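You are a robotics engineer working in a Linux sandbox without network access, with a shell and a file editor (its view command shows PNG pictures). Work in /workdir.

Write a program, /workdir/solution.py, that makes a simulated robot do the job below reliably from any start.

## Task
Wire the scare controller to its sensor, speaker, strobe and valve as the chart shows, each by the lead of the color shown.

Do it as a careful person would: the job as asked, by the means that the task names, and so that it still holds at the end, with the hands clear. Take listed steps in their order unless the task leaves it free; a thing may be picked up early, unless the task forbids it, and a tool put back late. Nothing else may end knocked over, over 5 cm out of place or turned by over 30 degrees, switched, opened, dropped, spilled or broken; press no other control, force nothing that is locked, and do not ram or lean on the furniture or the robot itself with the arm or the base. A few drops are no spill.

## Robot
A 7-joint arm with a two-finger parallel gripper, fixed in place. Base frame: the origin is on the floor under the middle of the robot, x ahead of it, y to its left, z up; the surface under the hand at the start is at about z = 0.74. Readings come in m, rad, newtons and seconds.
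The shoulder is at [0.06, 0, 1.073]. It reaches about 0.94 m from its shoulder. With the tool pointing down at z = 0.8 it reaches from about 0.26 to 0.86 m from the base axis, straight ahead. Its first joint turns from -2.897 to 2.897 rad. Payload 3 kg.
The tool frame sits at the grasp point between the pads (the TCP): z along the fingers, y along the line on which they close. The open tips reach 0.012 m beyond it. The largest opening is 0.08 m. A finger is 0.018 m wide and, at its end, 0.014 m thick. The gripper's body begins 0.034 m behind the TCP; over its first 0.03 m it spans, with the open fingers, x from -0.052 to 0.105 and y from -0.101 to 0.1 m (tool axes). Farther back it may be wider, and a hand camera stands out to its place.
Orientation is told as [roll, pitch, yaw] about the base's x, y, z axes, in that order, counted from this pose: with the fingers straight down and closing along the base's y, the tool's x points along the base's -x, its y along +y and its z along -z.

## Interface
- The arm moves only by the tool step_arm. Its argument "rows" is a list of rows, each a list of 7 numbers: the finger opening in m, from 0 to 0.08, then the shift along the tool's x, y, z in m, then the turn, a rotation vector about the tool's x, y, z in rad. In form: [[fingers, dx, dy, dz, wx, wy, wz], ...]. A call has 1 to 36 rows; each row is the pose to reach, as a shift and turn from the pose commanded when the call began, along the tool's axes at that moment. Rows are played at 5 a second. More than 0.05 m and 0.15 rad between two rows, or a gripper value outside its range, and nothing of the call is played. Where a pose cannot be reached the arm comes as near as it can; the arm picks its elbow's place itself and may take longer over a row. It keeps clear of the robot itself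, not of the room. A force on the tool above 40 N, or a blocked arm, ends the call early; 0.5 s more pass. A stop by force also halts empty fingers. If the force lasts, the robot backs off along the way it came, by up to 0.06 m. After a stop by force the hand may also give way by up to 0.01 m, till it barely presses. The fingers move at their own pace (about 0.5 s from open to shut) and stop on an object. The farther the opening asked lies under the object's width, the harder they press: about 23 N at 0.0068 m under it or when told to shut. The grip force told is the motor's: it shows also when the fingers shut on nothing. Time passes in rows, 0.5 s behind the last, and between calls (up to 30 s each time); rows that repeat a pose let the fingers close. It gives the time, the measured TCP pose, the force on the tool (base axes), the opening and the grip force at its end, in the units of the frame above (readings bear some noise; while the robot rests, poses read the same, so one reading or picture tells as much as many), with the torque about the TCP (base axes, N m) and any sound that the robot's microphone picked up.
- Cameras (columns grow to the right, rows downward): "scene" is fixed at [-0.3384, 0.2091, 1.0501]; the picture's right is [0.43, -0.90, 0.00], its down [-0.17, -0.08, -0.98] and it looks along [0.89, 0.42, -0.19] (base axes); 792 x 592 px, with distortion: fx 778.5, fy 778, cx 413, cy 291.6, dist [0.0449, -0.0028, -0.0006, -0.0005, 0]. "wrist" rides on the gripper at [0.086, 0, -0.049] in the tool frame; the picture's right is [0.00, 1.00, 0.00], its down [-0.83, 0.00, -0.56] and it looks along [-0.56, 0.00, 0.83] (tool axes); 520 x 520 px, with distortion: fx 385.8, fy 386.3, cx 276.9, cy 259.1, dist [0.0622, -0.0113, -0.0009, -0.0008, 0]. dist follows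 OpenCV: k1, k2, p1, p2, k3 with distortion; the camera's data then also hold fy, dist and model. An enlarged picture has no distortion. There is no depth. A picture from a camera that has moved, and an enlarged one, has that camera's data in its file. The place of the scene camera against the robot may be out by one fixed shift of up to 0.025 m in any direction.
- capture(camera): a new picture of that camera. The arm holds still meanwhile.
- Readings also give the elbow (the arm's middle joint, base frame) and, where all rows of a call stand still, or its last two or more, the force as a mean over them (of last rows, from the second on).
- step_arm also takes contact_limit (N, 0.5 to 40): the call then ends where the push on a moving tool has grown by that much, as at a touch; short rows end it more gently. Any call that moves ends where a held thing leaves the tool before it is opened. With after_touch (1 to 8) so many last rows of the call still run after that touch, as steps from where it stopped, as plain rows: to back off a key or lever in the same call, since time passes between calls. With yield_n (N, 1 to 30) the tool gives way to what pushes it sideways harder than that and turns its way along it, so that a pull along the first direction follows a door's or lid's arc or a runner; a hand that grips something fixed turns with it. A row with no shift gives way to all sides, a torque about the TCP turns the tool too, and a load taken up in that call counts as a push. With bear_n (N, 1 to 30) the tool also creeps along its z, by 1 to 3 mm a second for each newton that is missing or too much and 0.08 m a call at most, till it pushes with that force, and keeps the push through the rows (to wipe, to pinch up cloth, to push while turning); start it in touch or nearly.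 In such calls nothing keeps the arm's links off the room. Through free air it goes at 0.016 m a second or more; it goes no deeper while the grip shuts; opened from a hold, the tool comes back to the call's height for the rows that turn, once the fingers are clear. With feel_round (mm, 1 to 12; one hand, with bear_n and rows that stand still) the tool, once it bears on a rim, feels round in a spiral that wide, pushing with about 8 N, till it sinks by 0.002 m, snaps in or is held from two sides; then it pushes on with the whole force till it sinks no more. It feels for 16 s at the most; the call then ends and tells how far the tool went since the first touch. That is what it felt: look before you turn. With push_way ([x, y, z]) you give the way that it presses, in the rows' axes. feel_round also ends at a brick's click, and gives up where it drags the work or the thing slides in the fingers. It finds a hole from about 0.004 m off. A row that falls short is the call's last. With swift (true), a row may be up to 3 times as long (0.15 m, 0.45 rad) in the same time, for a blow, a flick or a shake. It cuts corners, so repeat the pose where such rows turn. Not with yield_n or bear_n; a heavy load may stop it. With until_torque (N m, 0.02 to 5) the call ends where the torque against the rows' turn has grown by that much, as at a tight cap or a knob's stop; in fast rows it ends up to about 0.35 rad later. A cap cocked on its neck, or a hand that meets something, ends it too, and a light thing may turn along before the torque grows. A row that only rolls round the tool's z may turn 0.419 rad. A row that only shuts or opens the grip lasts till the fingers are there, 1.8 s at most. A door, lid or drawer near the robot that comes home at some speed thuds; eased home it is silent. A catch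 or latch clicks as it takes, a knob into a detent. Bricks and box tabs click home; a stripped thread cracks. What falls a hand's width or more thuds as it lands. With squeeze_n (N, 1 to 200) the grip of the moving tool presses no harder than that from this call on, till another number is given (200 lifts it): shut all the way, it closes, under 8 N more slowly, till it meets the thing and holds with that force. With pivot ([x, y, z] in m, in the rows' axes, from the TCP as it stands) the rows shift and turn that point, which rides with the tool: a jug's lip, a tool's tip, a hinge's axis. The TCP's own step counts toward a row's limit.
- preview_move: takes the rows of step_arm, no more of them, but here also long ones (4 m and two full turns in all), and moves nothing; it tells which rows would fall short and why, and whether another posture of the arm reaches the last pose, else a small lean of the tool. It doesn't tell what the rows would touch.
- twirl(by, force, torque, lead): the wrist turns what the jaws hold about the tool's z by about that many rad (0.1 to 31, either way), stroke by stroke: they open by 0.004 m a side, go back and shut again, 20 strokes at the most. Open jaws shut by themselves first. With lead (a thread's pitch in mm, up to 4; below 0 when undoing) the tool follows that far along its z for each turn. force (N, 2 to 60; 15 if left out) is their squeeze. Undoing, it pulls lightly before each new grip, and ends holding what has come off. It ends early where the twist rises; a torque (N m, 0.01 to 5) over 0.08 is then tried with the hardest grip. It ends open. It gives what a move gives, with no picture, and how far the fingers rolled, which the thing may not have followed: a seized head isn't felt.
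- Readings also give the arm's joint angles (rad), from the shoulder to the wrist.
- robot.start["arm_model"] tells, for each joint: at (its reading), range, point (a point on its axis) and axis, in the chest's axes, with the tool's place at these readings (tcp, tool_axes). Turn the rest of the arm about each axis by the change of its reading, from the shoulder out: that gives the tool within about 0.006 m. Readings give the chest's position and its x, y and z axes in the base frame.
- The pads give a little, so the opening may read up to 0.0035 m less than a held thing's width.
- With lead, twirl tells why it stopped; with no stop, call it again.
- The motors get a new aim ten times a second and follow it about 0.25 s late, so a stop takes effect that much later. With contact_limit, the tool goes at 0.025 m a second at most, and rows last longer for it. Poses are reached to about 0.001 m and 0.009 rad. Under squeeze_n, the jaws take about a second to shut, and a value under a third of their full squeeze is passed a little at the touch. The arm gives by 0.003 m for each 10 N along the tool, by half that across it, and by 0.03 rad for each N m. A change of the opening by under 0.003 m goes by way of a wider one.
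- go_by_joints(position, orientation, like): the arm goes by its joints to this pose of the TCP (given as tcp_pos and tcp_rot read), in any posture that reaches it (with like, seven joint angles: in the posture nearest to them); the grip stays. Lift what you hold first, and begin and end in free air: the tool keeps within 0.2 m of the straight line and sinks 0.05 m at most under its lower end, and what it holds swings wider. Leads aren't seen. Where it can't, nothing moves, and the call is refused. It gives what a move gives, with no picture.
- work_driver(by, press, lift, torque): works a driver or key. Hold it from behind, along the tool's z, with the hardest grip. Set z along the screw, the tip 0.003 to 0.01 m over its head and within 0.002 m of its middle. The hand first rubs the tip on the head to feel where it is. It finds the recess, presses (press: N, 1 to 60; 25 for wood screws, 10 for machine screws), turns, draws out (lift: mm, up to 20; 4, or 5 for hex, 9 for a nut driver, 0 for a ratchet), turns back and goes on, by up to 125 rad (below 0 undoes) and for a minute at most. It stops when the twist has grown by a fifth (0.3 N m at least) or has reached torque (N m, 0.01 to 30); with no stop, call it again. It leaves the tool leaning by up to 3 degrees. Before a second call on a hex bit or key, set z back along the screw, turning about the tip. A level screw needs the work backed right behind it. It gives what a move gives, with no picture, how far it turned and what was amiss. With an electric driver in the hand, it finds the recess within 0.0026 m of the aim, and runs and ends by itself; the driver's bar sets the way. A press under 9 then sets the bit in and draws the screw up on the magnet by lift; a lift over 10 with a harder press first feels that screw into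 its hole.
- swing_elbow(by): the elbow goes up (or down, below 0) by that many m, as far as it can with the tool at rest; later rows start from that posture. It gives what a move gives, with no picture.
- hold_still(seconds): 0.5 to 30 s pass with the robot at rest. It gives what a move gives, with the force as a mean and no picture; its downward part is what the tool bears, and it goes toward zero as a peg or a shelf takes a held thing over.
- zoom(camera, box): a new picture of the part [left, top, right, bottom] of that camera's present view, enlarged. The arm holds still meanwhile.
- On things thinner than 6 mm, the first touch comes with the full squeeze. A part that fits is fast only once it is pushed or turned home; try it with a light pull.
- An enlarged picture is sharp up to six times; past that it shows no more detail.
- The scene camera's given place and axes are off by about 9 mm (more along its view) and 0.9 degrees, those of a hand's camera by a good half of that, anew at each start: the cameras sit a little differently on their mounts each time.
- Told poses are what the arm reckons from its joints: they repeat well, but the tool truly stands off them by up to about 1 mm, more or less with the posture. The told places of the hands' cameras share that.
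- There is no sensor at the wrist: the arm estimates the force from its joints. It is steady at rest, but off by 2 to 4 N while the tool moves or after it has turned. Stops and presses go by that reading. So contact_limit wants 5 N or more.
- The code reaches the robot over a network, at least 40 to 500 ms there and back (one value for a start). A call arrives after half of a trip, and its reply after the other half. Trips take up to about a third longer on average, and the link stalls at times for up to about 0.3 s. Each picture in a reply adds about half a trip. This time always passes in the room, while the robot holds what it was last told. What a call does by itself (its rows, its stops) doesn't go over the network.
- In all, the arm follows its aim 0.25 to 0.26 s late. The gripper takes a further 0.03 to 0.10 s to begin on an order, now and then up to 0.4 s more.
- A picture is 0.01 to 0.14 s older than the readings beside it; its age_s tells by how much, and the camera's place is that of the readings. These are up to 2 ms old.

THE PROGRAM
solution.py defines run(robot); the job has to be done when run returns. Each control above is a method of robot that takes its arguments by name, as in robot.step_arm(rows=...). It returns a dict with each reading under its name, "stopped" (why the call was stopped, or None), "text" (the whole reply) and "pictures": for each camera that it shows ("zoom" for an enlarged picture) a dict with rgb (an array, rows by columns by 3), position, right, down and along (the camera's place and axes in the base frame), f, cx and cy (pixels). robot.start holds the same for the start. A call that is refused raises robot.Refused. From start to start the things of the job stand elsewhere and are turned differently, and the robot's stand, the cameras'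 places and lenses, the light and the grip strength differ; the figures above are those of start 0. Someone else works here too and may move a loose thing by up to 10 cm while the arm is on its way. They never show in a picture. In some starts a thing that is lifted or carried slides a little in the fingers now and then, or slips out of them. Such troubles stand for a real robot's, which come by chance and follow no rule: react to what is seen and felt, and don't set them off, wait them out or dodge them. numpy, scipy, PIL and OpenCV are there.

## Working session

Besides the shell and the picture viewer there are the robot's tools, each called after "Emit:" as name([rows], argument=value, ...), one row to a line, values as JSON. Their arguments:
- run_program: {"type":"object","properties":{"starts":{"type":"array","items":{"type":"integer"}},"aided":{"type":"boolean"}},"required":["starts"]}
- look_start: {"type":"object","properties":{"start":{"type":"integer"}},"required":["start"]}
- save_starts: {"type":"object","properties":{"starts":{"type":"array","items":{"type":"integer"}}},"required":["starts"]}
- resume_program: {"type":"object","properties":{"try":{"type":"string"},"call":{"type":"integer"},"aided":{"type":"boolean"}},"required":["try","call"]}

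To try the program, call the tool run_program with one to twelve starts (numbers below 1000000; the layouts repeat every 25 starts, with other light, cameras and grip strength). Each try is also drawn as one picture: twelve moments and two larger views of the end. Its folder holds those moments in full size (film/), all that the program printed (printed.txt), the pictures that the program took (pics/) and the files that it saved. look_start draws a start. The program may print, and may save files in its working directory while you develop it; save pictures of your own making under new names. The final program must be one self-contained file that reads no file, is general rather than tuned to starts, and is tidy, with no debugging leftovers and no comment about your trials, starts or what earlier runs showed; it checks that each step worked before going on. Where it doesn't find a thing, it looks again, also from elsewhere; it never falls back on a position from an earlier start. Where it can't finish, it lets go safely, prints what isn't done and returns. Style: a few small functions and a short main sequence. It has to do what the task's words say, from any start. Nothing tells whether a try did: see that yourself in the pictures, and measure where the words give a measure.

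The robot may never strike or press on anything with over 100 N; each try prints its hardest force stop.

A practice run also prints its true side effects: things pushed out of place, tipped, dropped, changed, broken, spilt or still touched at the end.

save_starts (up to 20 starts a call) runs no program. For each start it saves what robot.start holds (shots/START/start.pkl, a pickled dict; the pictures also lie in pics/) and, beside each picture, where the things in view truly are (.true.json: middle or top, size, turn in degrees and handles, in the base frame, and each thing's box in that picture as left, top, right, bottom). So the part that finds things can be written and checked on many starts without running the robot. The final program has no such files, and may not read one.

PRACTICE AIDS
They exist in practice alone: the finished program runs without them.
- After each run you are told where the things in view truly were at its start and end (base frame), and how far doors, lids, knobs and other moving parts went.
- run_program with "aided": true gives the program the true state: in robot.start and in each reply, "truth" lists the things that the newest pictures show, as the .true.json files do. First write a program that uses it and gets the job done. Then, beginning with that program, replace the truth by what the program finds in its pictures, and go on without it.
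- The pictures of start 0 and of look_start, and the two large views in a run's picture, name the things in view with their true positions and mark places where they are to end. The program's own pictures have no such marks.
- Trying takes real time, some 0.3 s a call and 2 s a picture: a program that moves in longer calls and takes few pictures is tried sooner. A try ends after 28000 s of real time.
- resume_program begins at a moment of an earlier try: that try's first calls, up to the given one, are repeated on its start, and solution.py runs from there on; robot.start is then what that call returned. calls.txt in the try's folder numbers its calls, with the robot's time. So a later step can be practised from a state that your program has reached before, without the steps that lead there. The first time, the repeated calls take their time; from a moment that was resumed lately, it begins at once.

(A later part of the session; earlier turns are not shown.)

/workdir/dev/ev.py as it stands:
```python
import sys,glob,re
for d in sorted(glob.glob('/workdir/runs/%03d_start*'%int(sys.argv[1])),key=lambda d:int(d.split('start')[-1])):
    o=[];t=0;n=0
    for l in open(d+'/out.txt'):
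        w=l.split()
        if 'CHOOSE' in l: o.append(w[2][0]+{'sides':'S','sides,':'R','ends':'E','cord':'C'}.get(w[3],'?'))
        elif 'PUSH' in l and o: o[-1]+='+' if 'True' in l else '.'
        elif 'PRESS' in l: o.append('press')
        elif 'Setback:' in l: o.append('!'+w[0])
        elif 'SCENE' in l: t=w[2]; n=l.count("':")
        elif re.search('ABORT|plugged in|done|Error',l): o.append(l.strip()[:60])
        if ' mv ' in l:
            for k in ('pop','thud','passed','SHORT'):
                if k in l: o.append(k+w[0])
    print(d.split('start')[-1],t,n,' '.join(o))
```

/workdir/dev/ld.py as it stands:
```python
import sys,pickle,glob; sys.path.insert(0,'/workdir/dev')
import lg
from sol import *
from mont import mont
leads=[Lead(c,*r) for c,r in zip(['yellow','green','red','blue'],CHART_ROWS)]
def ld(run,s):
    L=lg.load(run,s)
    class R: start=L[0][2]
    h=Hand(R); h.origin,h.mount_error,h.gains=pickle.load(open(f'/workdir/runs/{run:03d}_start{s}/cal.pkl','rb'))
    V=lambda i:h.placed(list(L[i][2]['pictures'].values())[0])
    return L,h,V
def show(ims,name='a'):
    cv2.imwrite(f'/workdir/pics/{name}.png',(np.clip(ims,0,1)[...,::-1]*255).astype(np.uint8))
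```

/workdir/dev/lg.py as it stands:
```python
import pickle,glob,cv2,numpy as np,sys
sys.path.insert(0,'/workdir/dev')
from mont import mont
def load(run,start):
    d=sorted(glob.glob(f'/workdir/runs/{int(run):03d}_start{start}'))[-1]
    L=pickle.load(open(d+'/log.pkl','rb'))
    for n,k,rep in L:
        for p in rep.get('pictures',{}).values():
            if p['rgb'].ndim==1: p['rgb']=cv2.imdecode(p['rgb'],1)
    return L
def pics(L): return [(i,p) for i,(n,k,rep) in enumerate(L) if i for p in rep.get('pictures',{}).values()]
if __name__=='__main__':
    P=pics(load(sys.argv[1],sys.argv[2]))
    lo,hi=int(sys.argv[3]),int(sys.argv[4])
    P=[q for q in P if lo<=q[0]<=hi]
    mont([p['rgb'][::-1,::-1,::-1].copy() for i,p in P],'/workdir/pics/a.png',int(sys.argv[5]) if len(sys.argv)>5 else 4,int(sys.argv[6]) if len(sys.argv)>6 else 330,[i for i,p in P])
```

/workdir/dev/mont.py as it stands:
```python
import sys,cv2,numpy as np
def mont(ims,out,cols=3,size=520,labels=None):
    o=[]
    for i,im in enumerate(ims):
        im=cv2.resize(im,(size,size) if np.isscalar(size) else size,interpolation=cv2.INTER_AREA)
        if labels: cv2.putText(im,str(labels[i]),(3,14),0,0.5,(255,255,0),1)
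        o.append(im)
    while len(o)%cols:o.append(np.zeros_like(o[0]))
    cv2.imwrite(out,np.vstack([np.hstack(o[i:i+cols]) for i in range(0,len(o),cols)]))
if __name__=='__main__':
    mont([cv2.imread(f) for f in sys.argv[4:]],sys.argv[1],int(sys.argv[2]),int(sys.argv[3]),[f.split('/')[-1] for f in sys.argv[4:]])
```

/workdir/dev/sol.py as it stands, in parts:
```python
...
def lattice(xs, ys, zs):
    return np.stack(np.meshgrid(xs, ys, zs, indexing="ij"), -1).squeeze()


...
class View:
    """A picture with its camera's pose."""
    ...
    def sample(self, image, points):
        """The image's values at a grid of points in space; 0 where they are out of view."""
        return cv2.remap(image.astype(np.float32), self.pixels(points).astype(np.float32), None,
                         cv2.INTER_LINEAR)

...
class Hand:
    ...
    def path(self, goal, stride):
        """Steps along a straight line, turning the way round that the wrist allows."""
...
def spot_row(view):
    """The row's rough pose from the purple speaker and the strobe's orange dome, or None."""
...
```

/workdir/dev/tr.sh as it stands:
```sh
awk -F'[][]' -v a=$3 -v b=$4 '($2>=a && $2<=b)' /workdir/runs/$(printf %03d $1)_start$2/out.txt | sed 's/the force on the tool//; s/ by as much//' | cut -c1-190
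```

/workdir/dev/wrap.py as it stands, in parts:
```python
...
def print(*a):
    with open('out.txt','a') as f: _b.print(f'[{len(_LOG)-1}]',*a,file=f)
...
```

Emit:
run_program(starts=[1,3,5,8,11,12])

```text
start 1: the program ran to its end; ended at 674 s after 312 calls; force stops 1, the hardest at 40 N; side effects: none; picture: runs/012_start1/film.png
truly, at the start (base frame, m): yellow lead middle [0.185, 0.417, 0.743]; yellow plug middle [0.002, 0.403, 0.746], turned -18.0 degrees; yellow plug middle [0.367, 0.432, 0.746], turned 12.0 degrees; green lead middle [0.447, 0.573, 0.743]; green plug middle [0.264, 0.574, 0.746], turned 8.0 degrees; green plug middle [0.63, 0.572, 0.746], turned 18.0 degrees; red lead middle [0.416, 0.419, 0.743]; red plug middle [0.239, 0.383, 0.746], turned 8.0 degrees; red plug middle [0.594, 0.455, 0.746], turned -8.0 degrees; blue lead middle [0.282, 0.497, 0.743]; blue plug middle [0.103, 0.524, 0.746], turned 8.0 degrees; blue plug middle [0.461, 0.469, 0.746], turned -5.0 degrees; scrap tray middle [-0.055, 0.52, 0.752], turned 0.0 degrees
truly, at the end (base frame, m): yellow lead middle [0.159, 0.49, 0.76]; yellow plug middle [0.07, 0.579, 0.776], turned 129.0 degrees; yellow plug middle [0.255, 0.579, 0.776], turned -71.0 degrees; green lead middle [0.383, 0.489, 0.761]; green plug middle [0.295, 0.579, 0.776], turned -36.0 degrees; green plug middle [0.465, 0.579, 0.776], turned -78.0 degrees; red lead middle [0.246, 0.488, 0.757]; red plug middle [0.165, 0.577, 0.776], turned 47.0 degrees; red plug middle [0.335, 0.576, 0.775], turned -100.0 degrees; blue lead middle [0.46, 0.49, 0.758]; blue plug middle [0.375, 0.577, 0.776], turned 52.0 degrees; blue plug middle [0.559, 0.576, 0.776], turned -62.0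 degrees

start 3: the program ran to its end; ended at 542 s after 290 calls; force stops 0; side effects: none; picture: runs/012_start3/film.png
truly, at the start (base frame, m): yellow lead middle [0.414, 0.456, 0.743]; yellow plug middle [0.232, 0.432, 0.746], turned -15.0 degrees; yellow plug middle [0.595, 0.48, 0.746], turned 15.0 degrees; green lead middle [0.439, 0.568, 0.743]; green plug middle [0.257, 0.565, 0.747], turned 6.0 degrees; green plug middle [0.621, 0.565, 0.746], turned 13.0 degrees; red lead middle [0.38, 0.392, 0.743]; red plug middle [0.201, 0.374, 0.746], turned 3.0 degrees; red plug middle [0.56, 0.41, 0.746], turned -14.0 degrees; blue lead middle [0.312, 0.571, 0.744]; blue plug middle [0.132, 0.568, 0.746], turned 98.0 degrees; blue plug middle [0.492, 0.58, 0.747], turned 7.0 degrees
truly, at the end (base frame, m): yellow lead middle [0.216, 0.493, 0.756]; yellow plug middle [0.12, 0.579, 0.776], turned 132.0 degrees; yellow plug middle [0.305, 0.579, 0.776], turned -24.0 degrees; green lead middle [0.428, 0.496, 0.759]; green plug middle [0.344, 0.579, 0.776], turned 20.0 degrees; green plug middle [0.515, 0.579, 0.776], turned -81.0 degrees; red lead middle [0.329, 0.504, 0.762]; red plug middle [0.215, 0.577, 0.776], turned 162.0 degrees; red plug middle [0.385, 0.577, 0.776], turned -120.0 degrees; blue lead middle [0.497, 0.503, 0.757]; blue plug middle [0.425, 0.577, 0.776], turned 30.0 degrees; blue plug middle [0.61, 0.577, 0.776], turned -25.0 degrees

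start 5: the program ran to its end; ended at 760 s after 405 calls; force stops 0; side effects: none; picture: runs/012_start5/film.png
truly, at the start (base frame, m): yellow lead middle [0.264, 0.474, 0.743]; yellow plug middle [0.081, 0.48, 0.746], turned -25.0 degrees; yellow plug middle [0.447, 0.468, 0.746], turned 5.0 degrees; green lead middle [0.3, 0.623, 0.743]; green plug middle [0.117, 0.624, 0.746], turned 8.0 degrees; green plug middle [0.483, 0.622, 0.746], turned 18.0 degrees; red lead middle [0.197, 0.521, 0.743]; red plug middle [0.02, 0.56, 0.746], turned 55.0 degrees; red plug middle [0.374, 0.487, 0.746], turned -106.0 degrees; blue lead middle [0.31, 0.53, 0.743]; blue plug middle [0.13, 0.543, 0.746], turned 12.0 degrees; blue plug middle [0.49, 0.517, 0.746], turned 1.0 degrees; scrap tray middle [-0.155, 0.57, 0.752], turned 0.0 degrees
truly, at the end (base frame, m): yellow lead middle [0.061, 0.542, 0.756]; yellow plug middle [-0.03, 0.629, 0.776], turned 157.0 degrees; yellow plug middle [0.155, 0.629, 0.776], turned -83.0 degrees; green lead middle [0.184, 0.548, 0.753]; green plug middle [0.057, 0.486, 0.748], turned -34.0 degrees; green plug middle [0.297, 0.461, 0.748], turned 53.0 degrees; red lead middle [0.167, 0.546, 0.757]; red plug middle [0.065, 0.627, 0.776], turned 78.0 degrees; red plug middle [0.235, 0.627, 0.776], turned -98.0 degrees; blue lead middle [0.331, 0.568, 0.766]; blue plug middle [0.275, 0.627, 0.776], turned 132.0 degrees; blue plug middle [0.459, 0.626, 0.775], turned -125.0 degrees

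start 8: the program ran to its end; ended at 778 s after 437 calls; force stops 0; side effects: none; picture: runs/012_start8/film.png
truly, at the start (base frame, m): yellow lead middle [0.211, 0.413, 0.743]; yellow plug middle [0.029, 0.398, 0.746], turned -9.0 degrees; yellow plug middle [0.393, 0.425, 0.746], turned 6.0 degrees; green lead middle [0.282, 0.534, 0.743]; green plug middle [0.099, 0.547, 0.746], turned 5.0 degrees; green plug middle [0.464, 0.521, 0.746], turned 14.0 degrees; red lead middle [0.395, 0.388, 0.743]; red plug middle [0.215, 0.375, 0.746], turned -37.0 degrees; red plug middle [0.576, 0.38, 0.746], turned -73.0 degrees; blue lead middle [0.367, 0.455, 0.743]; blue plug middle [0.186, 0.446, 0.746], turned 20.0 degrees; blue plug middle [0.547, 0.464, 0.746], turned 6.0 degrees; scrap tray middle [-0.105, 0.52, 0.752], turned 0.0 degrees
truly, at the end (base frame, m): yellow lead middle [0.11, 0.49, 0.765]; yellow plug middle [0.02, 0.579, 0.776], turned 109.0 degrees; yellow plug middle [0.205, 0.579, 0.776], turned -10.0 degrees; green lead middle [0.271, 0.46, 0.744]; green plug middle [0.089, 0.467, 0.746], turned -40.0 degrees; green plug middle [0.454, 0.467, 0.746], turned 30.0 degrees; red lead middle [0.197, 0.487, 0.764]; red plug middle [0.115, 0.577, 0.776], turned -115.0 degrees; red plug middle [0.285, 0.577, 0.776], turned -95.0 degrees; blue lead middle [0.368, 0.454, 0.743]; blue plug middle [0.187, 0.446, 0.746], turned 81.0 degrees; blue plug middle [0.548, 0.464, 0.746], turned -172.0 degrees

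start 11: the program ran to its end; ended at 734 s after 370 calls; force stops 0; side effects: none; picture: runs/012_start11/film.png
truly, at the start (base frame, m): yellow lead middle [0.418, 0.547, 0.743]; yellow plug middle [0.236, 0.524, 0.746], turned -16.0 degrees; yellow plug middle [0.599, 0.571, 0.746], turned 14.0 degrees; green lead middle [0.269, 0.628, 0.743]; green plug middle [0.09, 0.589, 0.746], turned 26.0 degrees; green plug middle [0.449, 0.661, 0.746], turned 56.0 degrees; red lead middle [0.379, 0.513, 0.743]; red plug middle [0.2, 0.489, 0.746], turned 5.0 degrees; red plug middle [0.558, 0.537, 0.746], turned -12.0 degrees; blue lead middle [0.241, 0.627, 0.744]; blue plug middle [0.071, 0.685, 0.746], turned -137.0 degrees; blue plug middle [0.413, 0.574, 0.746], turned 142.0 degrees; knurled bezel middle [-0.12, 0.545, 0.753], turned 90.0 degrees; scrap tray middle [-0.005, 0.62, 0.752], turned 0.0 degrees
truly, at the end (base frame, m): yellow lead middle [0.25, 0.614, 0.765]; yellow plug middle [0.121, 0.679, 0.776], turned 134.0 degrees; yellow plug middle [0.305, 0.679, 0.776], turned -30.0 degrees; green lead middle [0.389, 0.614, 0.767]; green plug middle [0.345, 0.679, 0.776], turned 178.0 degrees; green plug middle [0.515, 0.679, 0.776], turned -178.0 degrees; red lead middle [0.323, 0.598, 0.765]; red plug middle [0.215, 0.677, 0.776], turned 58.0 degrees; red plug middle [0.385, 0.677, 0.776], turned -67.0 degrees; blue lead middle [0.512, 0.592, 0.757]; blue plug middle [0.425, 0.677, 0.776], turned 120.0 degrees; blue plug middle [0.61, 0.677, 0.776], turned -179.0 degrees

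start 12: the program ran to its end; ended at 513 s after 277 calls; force stops 1, the hardest at 40 N; side effects: none; picture: runs/012_start12/film.png
truly, at the start (base frame, m): yellow lead middle [0.141, 0.42, 0.743]; yellow plug middle [-0.042, 0.408, 0.746], turned -19.0 degrees; yellow plug middle [0.323, 0.432, 0.746], turned 11.0 degrees; green lead middle [0.31, 0.5, 0.743]; green plug middle [0.127, 0.516, 0.746], turned 5.0 degrees; green plug middle [0.492, 0.485, 0.746], turned 19.0 degrees; red lead middle [0.211, 0.386, 0.743]; red plug middle [0.03, 0.394, 0.746], turned -6.0 degrees; red plug middle [0.391, 0.377, 0.746], turned -22.0 degrees; blue lead middle [0.235, 0.473, 0.743]; blue plug middle [0.054, 0.467, 0.746], turned 22.0 degrees; blue plug middle [0.415, 0.479, 0.746], turned -2.0 degrees
truly, at the end (base frame, m): yellow lead middle [0.06, 0.491, 0.757]; yellow plug middle [-0.03, 0.579, 0.776], turned 109.0 degrees; yellow plug middle [0.155, 0.579, 0.775], turned -99.0 degrees; green lead middle [0.283, 0.489, 0.76]; green plug middle [0.195, 0.579, 0.776], turned 87.0 degrees; green plug middle [0.365, 0.579, 0.776], turned -85.0 degrees; red lead middle [0.15, 0.488, 0.759]; red plug middle [0.065, 0.577, 0.776], turned 128.0 degrees; red plug middle [0.235, 0.577, 0.776], turned -36.0 degrees; blue lead middle [0.36, 0.49, 0.758]; blue plug middle [0.275, 0.577, 0.776], turned -130.0 degrees; blue plug middle [0.459, 0.576, 0.776], turned -22.0 degrees
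```

```bash
cd /workdir && python3 dev/ev.py 12
```

```text
1 t=672 8 bE gE bS+ bE bS+ rS+ rS....+ yS+ yS.+ gC gC gS+ gS passed[297]+ [312] All four leads are plugged in.
3 t=542 8 gE gE bE bE yS+ yS+ rS+ rS+ bS+ bS+ gS+ gS ![260] gS+ [290] All four leads are plugged in.
5 t=760 6 rE bE gE gE ![91] gE yS+ yS ![146] gR ![158] gE yS+ bS+ bS+ rS+ gE rS pop[298]+ press. press. press. press. press. bE bS+ [405] ABORT
8 t=778 4 gE gE rS+ rS+ press. press. press. press. press. press. press. press. yS+ press. yS+ press. press. press. press. press. press. press. [437] ABORT
11 t=733 8 gE gE bE bS+ bS+ yS+ yS+ rS+ rS+ gS+ gE pop[241] press. press. press. press. press. press. bC bS+ gS+ [370] All four leads are plugged in.
12 t=513 8 gE gE bS+ bS ![91] bR bS+ yS+ yS+ rS+ rS+ gS+ gS ![248] gS passed[260]+ [277] All four leads are plugged in.
```

```bash
cd /workdir && cp dev/sol.py dev/sol_v1.py && cat > dev/ov.py <<'E'
import sys,re; sys.path.insert(0,'/workdir/dev')
from ld import *
ims=[];lab=[];last=None
for a in sys.argv[1].split(','):
    p=a.split(':')
    if len(p)==3: run,s=int(p[0]),int(p[1])
    if len(p)==2: s=int(p[0])
    if (run,s)!=last: L,h,V=ld(run,s); last=(run,s); C=[int(m) for m in re.findall(r'\[(\d+)\] SCENE',open(f'/workdir/runs/{run:03d}_start{s}/out.txt').read())]
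    for i in (C if p[-1]=='all' else [min(C,key=lambda c:abs(c-int(p[-1])))]):
        g=lattice(np.arange(-.36,.37,.001),np.arange(-.28,.05,.001),.0065)
        A,B=[V(k).sample(V(k).rgb,g) for k in (i-1,i)]
        im=np.where((g[...,:1]<0),A,B).transpose(1,0,2)[::-1]
        ims.append(np.ascontiguousarray((np.clip(im*1.2,0,1)*255).astype(np.uint8)[...,::-1])); lab.append(f'{s}:{i}')
c=int(sys.argv[2]) if len(sys.argv)>2 else 3
w=1500//c
mont(ims,'/workdir/pics/a.png',c,(w,w*33//73),lab)
E
python3 dev/ov.py 12:1:999,3:999,8:999,11:999,12:999,5:999,5:140,5:285,5:304,11:225,11:250,1:285; grep -E "PRESS|SCENE" runs/012_start8/out.txt | sed -n 4,8p | cut -c1-220; sh dev/tr.sh 12 5 281 304;  sh dev/tr.sh 12 11 227 252
```

```text
[84] SCENE t=139 y(127,-165,0) y(-235,-191,180) g(-173,-123,170) g(188,-122,0) r(110,-205,-10) b(284,-125,10) {'STROBE': -2.5}
[87] SCENE t=143 y(-234,-191,180) y(127,-163,10) g(-173,-123,170) g(189,-122,0) r(111,-205,-10) b(285,-124,10) {'STROBE': -3.6}
[90] SCENE t=148 y(-235,-191,180) y(127,-163,10) g(-173,-122,170) g(188,-122,0) r(111,-205,-10) b(285,-124,10) {'STROBE': -4.8}
[110] SCENE t=190 y(127,-165,0) y(-235,-191,180) g(-174,-123,170) g(188,-122,0) b(284,-125,10) {'STROBE': -2.6, 'OUT 1': -1.6}
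[113] SCENE t=194 y(-234,-191,180) y(127,-165,0) g(-173,-123,170) g(189,-122,0) b(285,-124,10) {'STROBE': -2.7, 'OUT 1': -3.6}
[281]    mv [ 128.2 -199.8   22.3] yaw 90 row 16:  changed  F [0.2, 1.4, -1.3] w 0.025  
[282]    mv [ 128.3 -199.6   23.4] yaw 90  F [0.4, 0.5, -1.9] w 0.0247  
[283]    mv [ 128.3 -199.6   23.4] yaw 90  F [0.3, 0.2, -1.7] w 0.0348  
[284]    mv [ 128.4 -200.6   35.1] yaw 90  F [0.4, 0.1, -0.5] w 0.0348  
[285]    mv [ 127.7 -200.8  110. ] yaw 90  F [0.7, -0.1, -1.3] w 0.0348  
[286]    mv [ -10.5 -250.7  477.9] yaw 90  F [-0.6, 0.7, -0.8] w 0.0801  
[289] SCENE t=536 g(132,-193,-40) g(-143,-148,-130) r(145,-148,-10) {'TRIG': -1.9, 'SENSOR': -1.9, 'STROBE': -1.9, 'OUT 2': -1.9, 'VALVE': -1.9}
[289] CHOOSE red sides [ 140. -147.   15.] yaw -10 cost -5.29 OUT 1
[290]    mv [ 140.7 -147.2  110. ] yaw -10  F [0.2, 2.3, -1.1] w 0.0255  
[291]   fit red [ 146.  -147.4    5.8] hd -7 d [ 0.9  0.7 -0.7] [0.7 0.3 2.9]
[292]    mv [ 140.7 -146.5   45.6] yaw -7  F [-1.2, 3.8, -0.2] w 0.0255  
[293]    mv [ 141.1 -146.8   33.5] yaw -7  F [-1.0, -1.2, 0.2] w 0.0255  
[294]    mv [ 141.1 -146.    15. ] yaw -7 row 17:  changed  F [1.0, 0.6, 1.4] w 0.0255  
[295]    mv [ 141.4 -146.8   16.1] yaw -7  F [1.2, 0.7, -0.1] w 0.0255  
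[296]    mv [ 141.  -147.1   17.1] yaw -8  F [2.4, 0.5, 2.2] w 0.0125  
[297]    mv [ 126.5 -144.6   78.8] yaw -7  F [3.6, 0.8, -1.1] w 0.0122  
[298]    mv [ 19.4 -77.2  80.5] yaw 90  F [2.4, -2.2, -1.4] w 0.0122 pop 
[299]    mv [ 20.4 -46.1  45.9] yaw 90  F [2.8, -1.3, -1.7] w 0.0122  
[300]   fit red [ 19.7 -38.7  36.1] hd 90 d [2.4 0.6 0.8] [-1.1  0.4  0. ]
[301]    mv [ 20.8 -35.9  46.2] yaw 90  F [-0.6, -1.9, 0.2] w 0.0122  
[302]    mv [ 20.5 -36.2  45.3] yaw 90  F [-0.1, -0.5, -0.6] w 0.0122  
[303]    mv [ 20.6 -18.8  45.6] yaw 90 row 17:  changed  F [-0.3, -0.2, -0.4] w 0.0122 snap 
[303] PUSH True
[304]    mv [ 20.6 -18.9  45.7] yaw 90  F [-1.0, -0.3, 1.5] w 0.0221  
[227]    mv [-19.8 -16.6  44.5] yaw 90  F [0.4, -0.7, -0.5] w 0.0224  
[228]    mv [-19.6 -16.   56.8] yaw 90  F [0.7, -0.3, -0.4] w 0.0224  
[229]    mv [-19.4 -15.8 109.6] yaw 90  F [1.3, 0.2, 0.5] w 0.0224  
[230]    mv [  -9.2 -250.1  479.4] yaw 90  F [2.1, 2.1, 0.0] w 0.0797  
[232] SCENE t=450 g(137,-100,0) {'TRIG': -1.2, 'SENSOR': -2.2, 'AUDIO': -2.2, 'STROBE': -2.2, 'OUT 1': -1.2, 'VALVE': -2.2, 'OUT 2': -2.2}
[232] CHOOSE green ends [ 137. -105.   23.] yaw 90 cost -12.38 
[233]    mv [ 137.6 -106.   109.6] yaw 90  F [0.6, 1.2, -1.3] w 0.0397  
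[234]   fit green [137.5 -99.1   5.8] hd -1 d [ 0.5  0.9 -0.7] [14.  -0.3 -0.7]
[235]    mv [ 137.5 -103.6   52.5] yaw 89  F [0.4, 0.5, -0.4] w 0.0397  
[236]    mv [ 137.6 -104.6   41. ] yaw 89  F [-0.4, 0.4, 0.0] w 0.0397  
[237]    mv [ 137.7 -104.    21.4] yaw 89 row 18:  changed  F [-0.4, 0.3, 1.4] w 0.0397  
[238]    mv [ 137.7 -104.    21.5] yaw 89  F [0.4, 0.3, 0.5] w 0.0397  
[239]    mv [ 137.9 -104.    22.3] yaw 89  F [0.5, 0.6, 3.0] w 0.0248  
[240]    mv [ 137.9 -104.    49.6] yaw 89  F [0.5, -0.5, -0.7] w 0.0248  
[241]    mv [  90.7 -172.    50.1] yaw 90  F [0.2, 1.2, -0.1] w 0.0248 pop 
[242]    mv [  89.9 -171.3   52.1] yaw 90  F [-0.4, 0.4, 0.1] w 0.0248  
[243]    mv [  90.5 -172.2   40.6] yaw 90  F [1.2, 0.0, -0.1] w 0.0248  
[244]    mv [  91.1 -172.4   22.5] yaw 90 row 16:  changed  F [-0.7, 0.3, 0.6] w 0.0248  
[245]    mv [  90.7 -172.2   23.3] yaw 90  F [0.1, -0.1, -0.1] w 0.0248  
[246]    mv [  90.7 -172.2   23.4] yaw 90  F [0.2, 0.3, 0.3] w 0.0348  
[247]    mv [  90.7 -171.8   35.2] yaw 90  F [-0.1, 0.3, 0.2] w 0.0348  
[248]    mv [  90.7 -172.6  109.5] yaw 90  F [-0.2, -0.5, -0.3] w 0.0348  
[249]    mv [  -9.7 -250.   479.2] yaw 90  F [0.7, 1.8, -0.8] w 0.0799  
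[251] SCENE t=487 g(112,-160,10) b(12,-97,130) {'TRIG': -1.2, 'SENSOR': -2.1, 'AUDIO': -2.1, 'STROBE': -2.1, 'OUT 1': -1.2, 'VALVE': -0.2}
[251] PRESS TRIG 0
[252]    mv [-59.4 -18.2 109.7] yaw 90  F [0.2, 0.3, -0.9] w 0.0224  
```

View /workdir/pics/a.png

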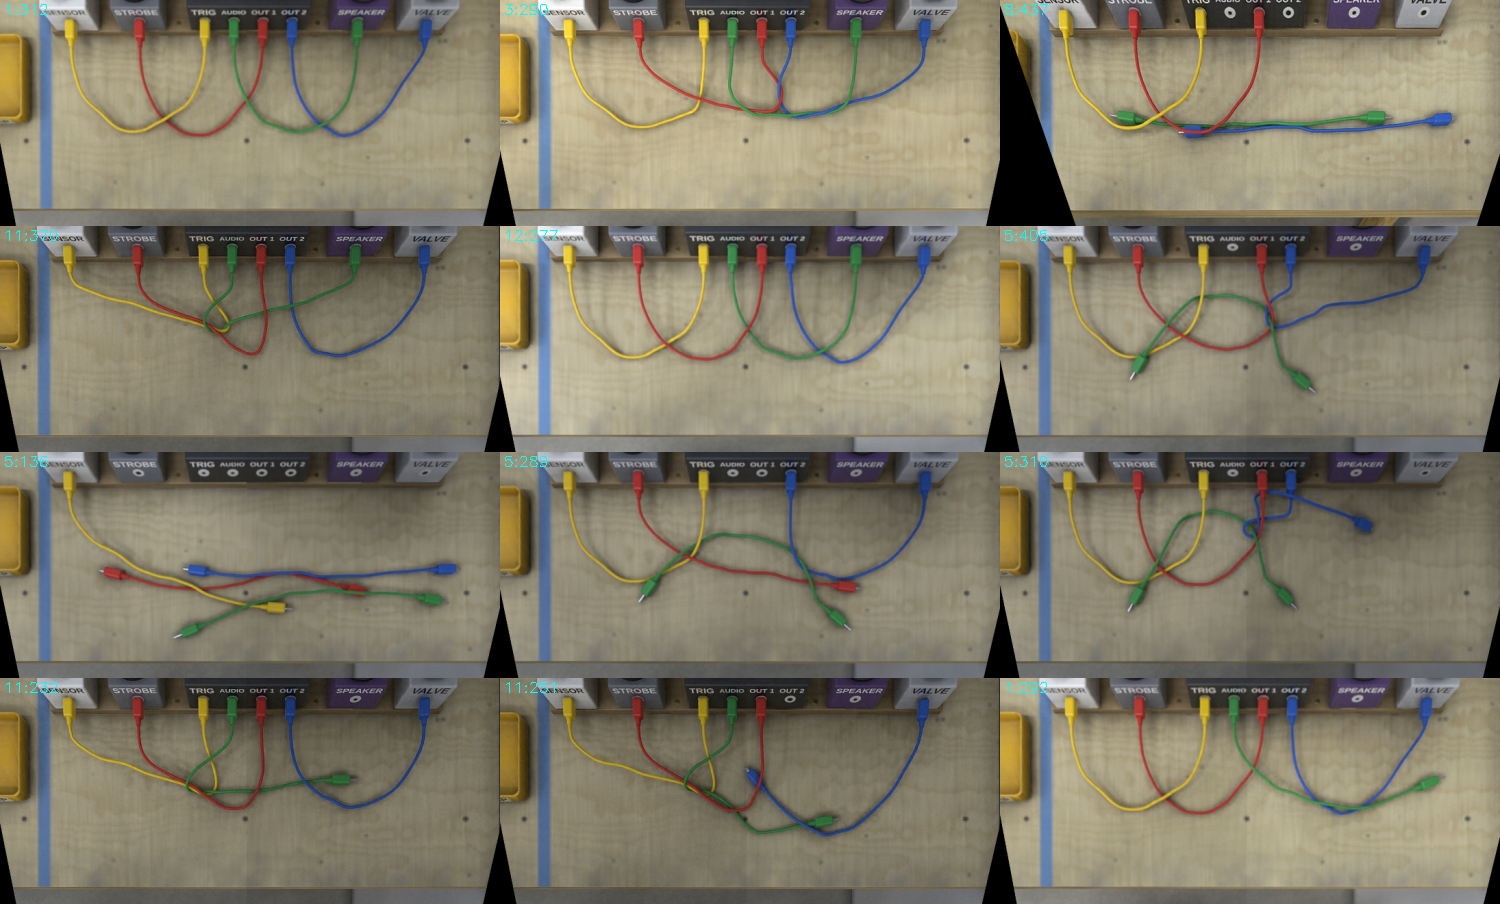

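```bash
cd /workdir && grep -H "Setback:" runs/012_start*/out.txt | cut -c10-140; sh dev/tr.sh 12 1 292 304; sh dev/tr.sh 12 12 255 263; grep -n -B22 -A3 -m1 "PUSH False" runs/012_start1/out.txt | grep -E "fit|CHOOSE|PUSH" | cut -c1-140;  grep -A24 -m1 "PUSH False" runs/012_start1/out.txt | grep -E "fit|row|PUSH" | cut -c1-100
```

```text
start12/out.txt:[91] Setback: the blue plug isn't held by its sides
start12/out.txt:[248] Setback: the green plug isn't held by its sides
start3/out.txt:[260] Setback: the green plug isn't where it was expected
start5/out.txt:[91] Setback: the green plug isn't held by its ends
start5/out.txt:[146] Setback: the yellow plug isn't held by its sides
start5/out.txt:[158] Setback: the green plug isn't where it was expected
[292] SCENE t=628 g(266,-104,20) {'TRIG': -2.1, 'SENSOR': -2.1, 'AUDIO': -3.0, 'STROBE': -2.1, 'OUT 1': -2.1, 'OUT 2': -3.0, 'VALVE': -2.1}
[292] CHOOSE green sides [ 261. -106.   15.] yaw 20 cost -5.51 SPEAKER
[293]    mv [ 259.7 -106.9  109.5] yaw 20  F [0.4, 1.9, 1.8] w 0.0259  
[294]   fit green [ 264.1 -105.1    5. ] hd 22 d [-2.1 -0.4 -1.5] [0.4 0.4 1.8]
[295]    mv [ 259.5 -106.8   45.1] yaw 22  F [-0.7, 2.6, 0.9] w 0.0259  
[296]    mv [ 259.2 -106.5   33.2] yaw 22  F [1.3, 0.5, 0.6] w 0.0259  
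[297]    mv [ 259.2 -106.3   14. ] yaw 22 row 15:  passed its limit at F [-2.5, -1.4, 0.0] w 0.0259  
[298]    mv [ 259.3 -106.3   15.4] yaw 22  F [-2.0, -0.3, -0.1] w 0.0259  
[299]    mv [ 259.3 -106.3   15.2] yaw 22  F [-1.8, -0.4, 0.3] w 0.0125  
[300]    mv [ 244.7 -112.1   79.8] yaw 22  F [-1.6, -2.1, -1.4] w 0.0125  
[301]    mv [151.1 -79.6  80.6] yaw 90  F [-2.1, -1.9, 0.3] w 0.0125  
[302]    mv [149.4 -50.1  43.7] yaw 90  F [-2.5, -1.9, -0.3] w 0.0125  
[303]   fit green [150.  -44.7  34.7] hd 90 d [ 0.5 -0.7 -0.3] [ 0.7  1.4 -0.2]
[304]    mv [149.4 -38.8  45. ] yaw 90  F [-0.2, -1.7, -0.6] w 0.0125  
[255] SCENE t=474 g(-47,-88,130) {'TRIG': -2.2, 'SENSOR': -2.2, 'SPEAKER': -3.1, 'STROBE': -3.1, 'OUT 1': -2.2, 'OUT 2': -2.2, 'VALVE': -1.2}
[255] CHOOSE green sides [-44. -92.  15.] yaw 130 cost -5.51 AUDIO
[256]    mv [-43.3 -93.2 109.1] yaw 130  F [-0.2, 1.5, 1.2] w 0.0261  
[257]   fit green [-47.4 -88.7   4.8] hd 126 d [-0.3  0.8 -1.7] [ 0.   0.5 -3.6]
[258]    mv [-44.2 -92.6  45.4] yaw 126  F [-2.6, 1.1, 0.9] w 0.0261  
[259]    mv [-44.6 -92.6  33.6] yaw 126  F [0.7, 0.2, 0.1] w 0.0261  
[260]    mv [-43.5 -92.6  14.8] yaw 126 row 14:  passed its limit at F [-0.1, -0.8, -1.3] w 0.0261  
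[261]    mv [-43.5 -92.9  15.7] yaw 126  F [-0.9, -1.0, -1.0] w 0.0261  
[262]    mv [-43.5 -92.9  15.7] yaw 126  F [-1.1, -0.7, -1.1] w 0.0122  
[263]    mv [ -34.7 -105.3   80.2] yaw 126  F [-1.9, -0.8, -1.5] w 0.0122  
128-[140] PUSH True
134-[147] CHOOSE red sides [ 119. -169.   15.] yaw 10 cost -5.42 OUT 1
136-[149]   fit red [ 121.7 -170.2    6.2] hd 6 d [-2.7 -1.8 -0.3] [ 1.2  0.5 -4.5]
145-[158]   fit red [ 20.3 -42.7  35.6] hd 90 d [-1.2 -0.5  0.5] [ 0.5 -1.   0.2]
148:[160] PUSH False
150-[162]   fit red [ 19.9 -31.2  36.3] hd 90 d [-0.4  0.3 -0.2] [0.1 2.1 0.5]
[160] PUSH False
[162]   fit red [ 19.9 -31.2  36.3] hd 90 d [-0.4  0.3 -0.2] [0.1 2.1 0.5]
[166]    mv [ 19.1 -19.7  44.8] yaw 90 row 12: the force on the tool changed by as much  F [0.4, 0.8
[166] PUSH False
[168]   fit red [ 19.3 -32.5  37.9] hd 90 d [-0.4  0.1 -0.1] [-0.   0.3  0. ]
[172]    mv [ 19.3 -26.3  41.9] yaw 90 row 9: the force on the tool changed by as much a F [-1.0, -4
[172] PUSH False
[174]   fit red [ 19.5 -31.3  34. ] hd 90 d [-0.3 -0.   0.2] [0.  0.1 0.2]
[176]    mv [ 21.1 -26.3  43.7] yaw 89 row 8: the force on the tool changed by as much a F [0.4, -4.
[176] PUSH False
[178]   fit red [ 22.  -31.4  36.2] hd 90 d [-0.3 -0.1  0.1] [ 0.4 -0.   0.1]
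[180]    mv [ 18.9 -18.1  44.6] yaw 89 row 14: the force on the tool changed by as much  F [-1.4, -2
[180] PUSH True
```

```bash
cd /workdir && cat > dev/pm.py <<'E'
import sys; sys.path.insert(0,'/workdir/dev')
import lg
from mont import mont
ims=[];lab=[];last=None
for a in sys.argv[1].split(','):
    p=a.split(':')
    if len(p)==3: run,s=int(p[0]),int(p[1])
    if len(p)==2: s=int(p[0])
    if (run,s)!=last: A=lg.pics(lg.load(run,s)); last=(run,s)
    i,q=min(A,key=lambda q:abs(q[0]-int(p[-1])))
    ims.append(q['rgb'][::-1,::-1,::-1].copy()); lab.append(f'{s}:{i}')
mont(ims,'/workdir/pics/a.png',int(sys.argv[2]) if len(sys.argv)>2 else 4,int(sys.argv[3]) if len(sys.argv)>3 else 260,lab)
E
python3 dev/pm.py 12:3:260,5:91,146,158,12:91,248,1:140,146 4 260
python3 - <<'E'
import sys,pickle; sys.path.insert(0,'/workdir/dev')
from sol import *
for s in range(25):
    st=pickle.load(open(f'/workdir/shots/{s}/start.pkl','rb'))
    r=spot_row(View(st['pictures']['scene']))
    print(s,None if r is None else np.round(r[:2,3],2),end='; ')
E
```

```text
0 [0.47 0.71]; 1 [0.31 0.61]; 2 [0.43 0.69]; 3 [0.39 0.61]; 4 [0.27 0.71]; 5 [0.22 0.63]; 6 [0.3  0.69]; 7 [0.31 0.7 ]; 8 [0.3 0.6]; 9 [0.22 0.7 ]; 10 [0.26 0.71]; 11 [0.35 0.69]; 12 [0.21 0.63]; 13 [0.39 0.76]; 14 [0.28 0.59]; 15 [0.29 0.67]; 16 [0.3  0.62]; 17 [0.26 0.65]; 18 [0.32 0.72]; 19 [0.31 0.69]; 20 [0.24 0.66]; 21 [0.27 0.64]; 22 [0.24 0.7 ]; 23 [0.41 0.63]; 24 [0.25 0.64]; 
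```

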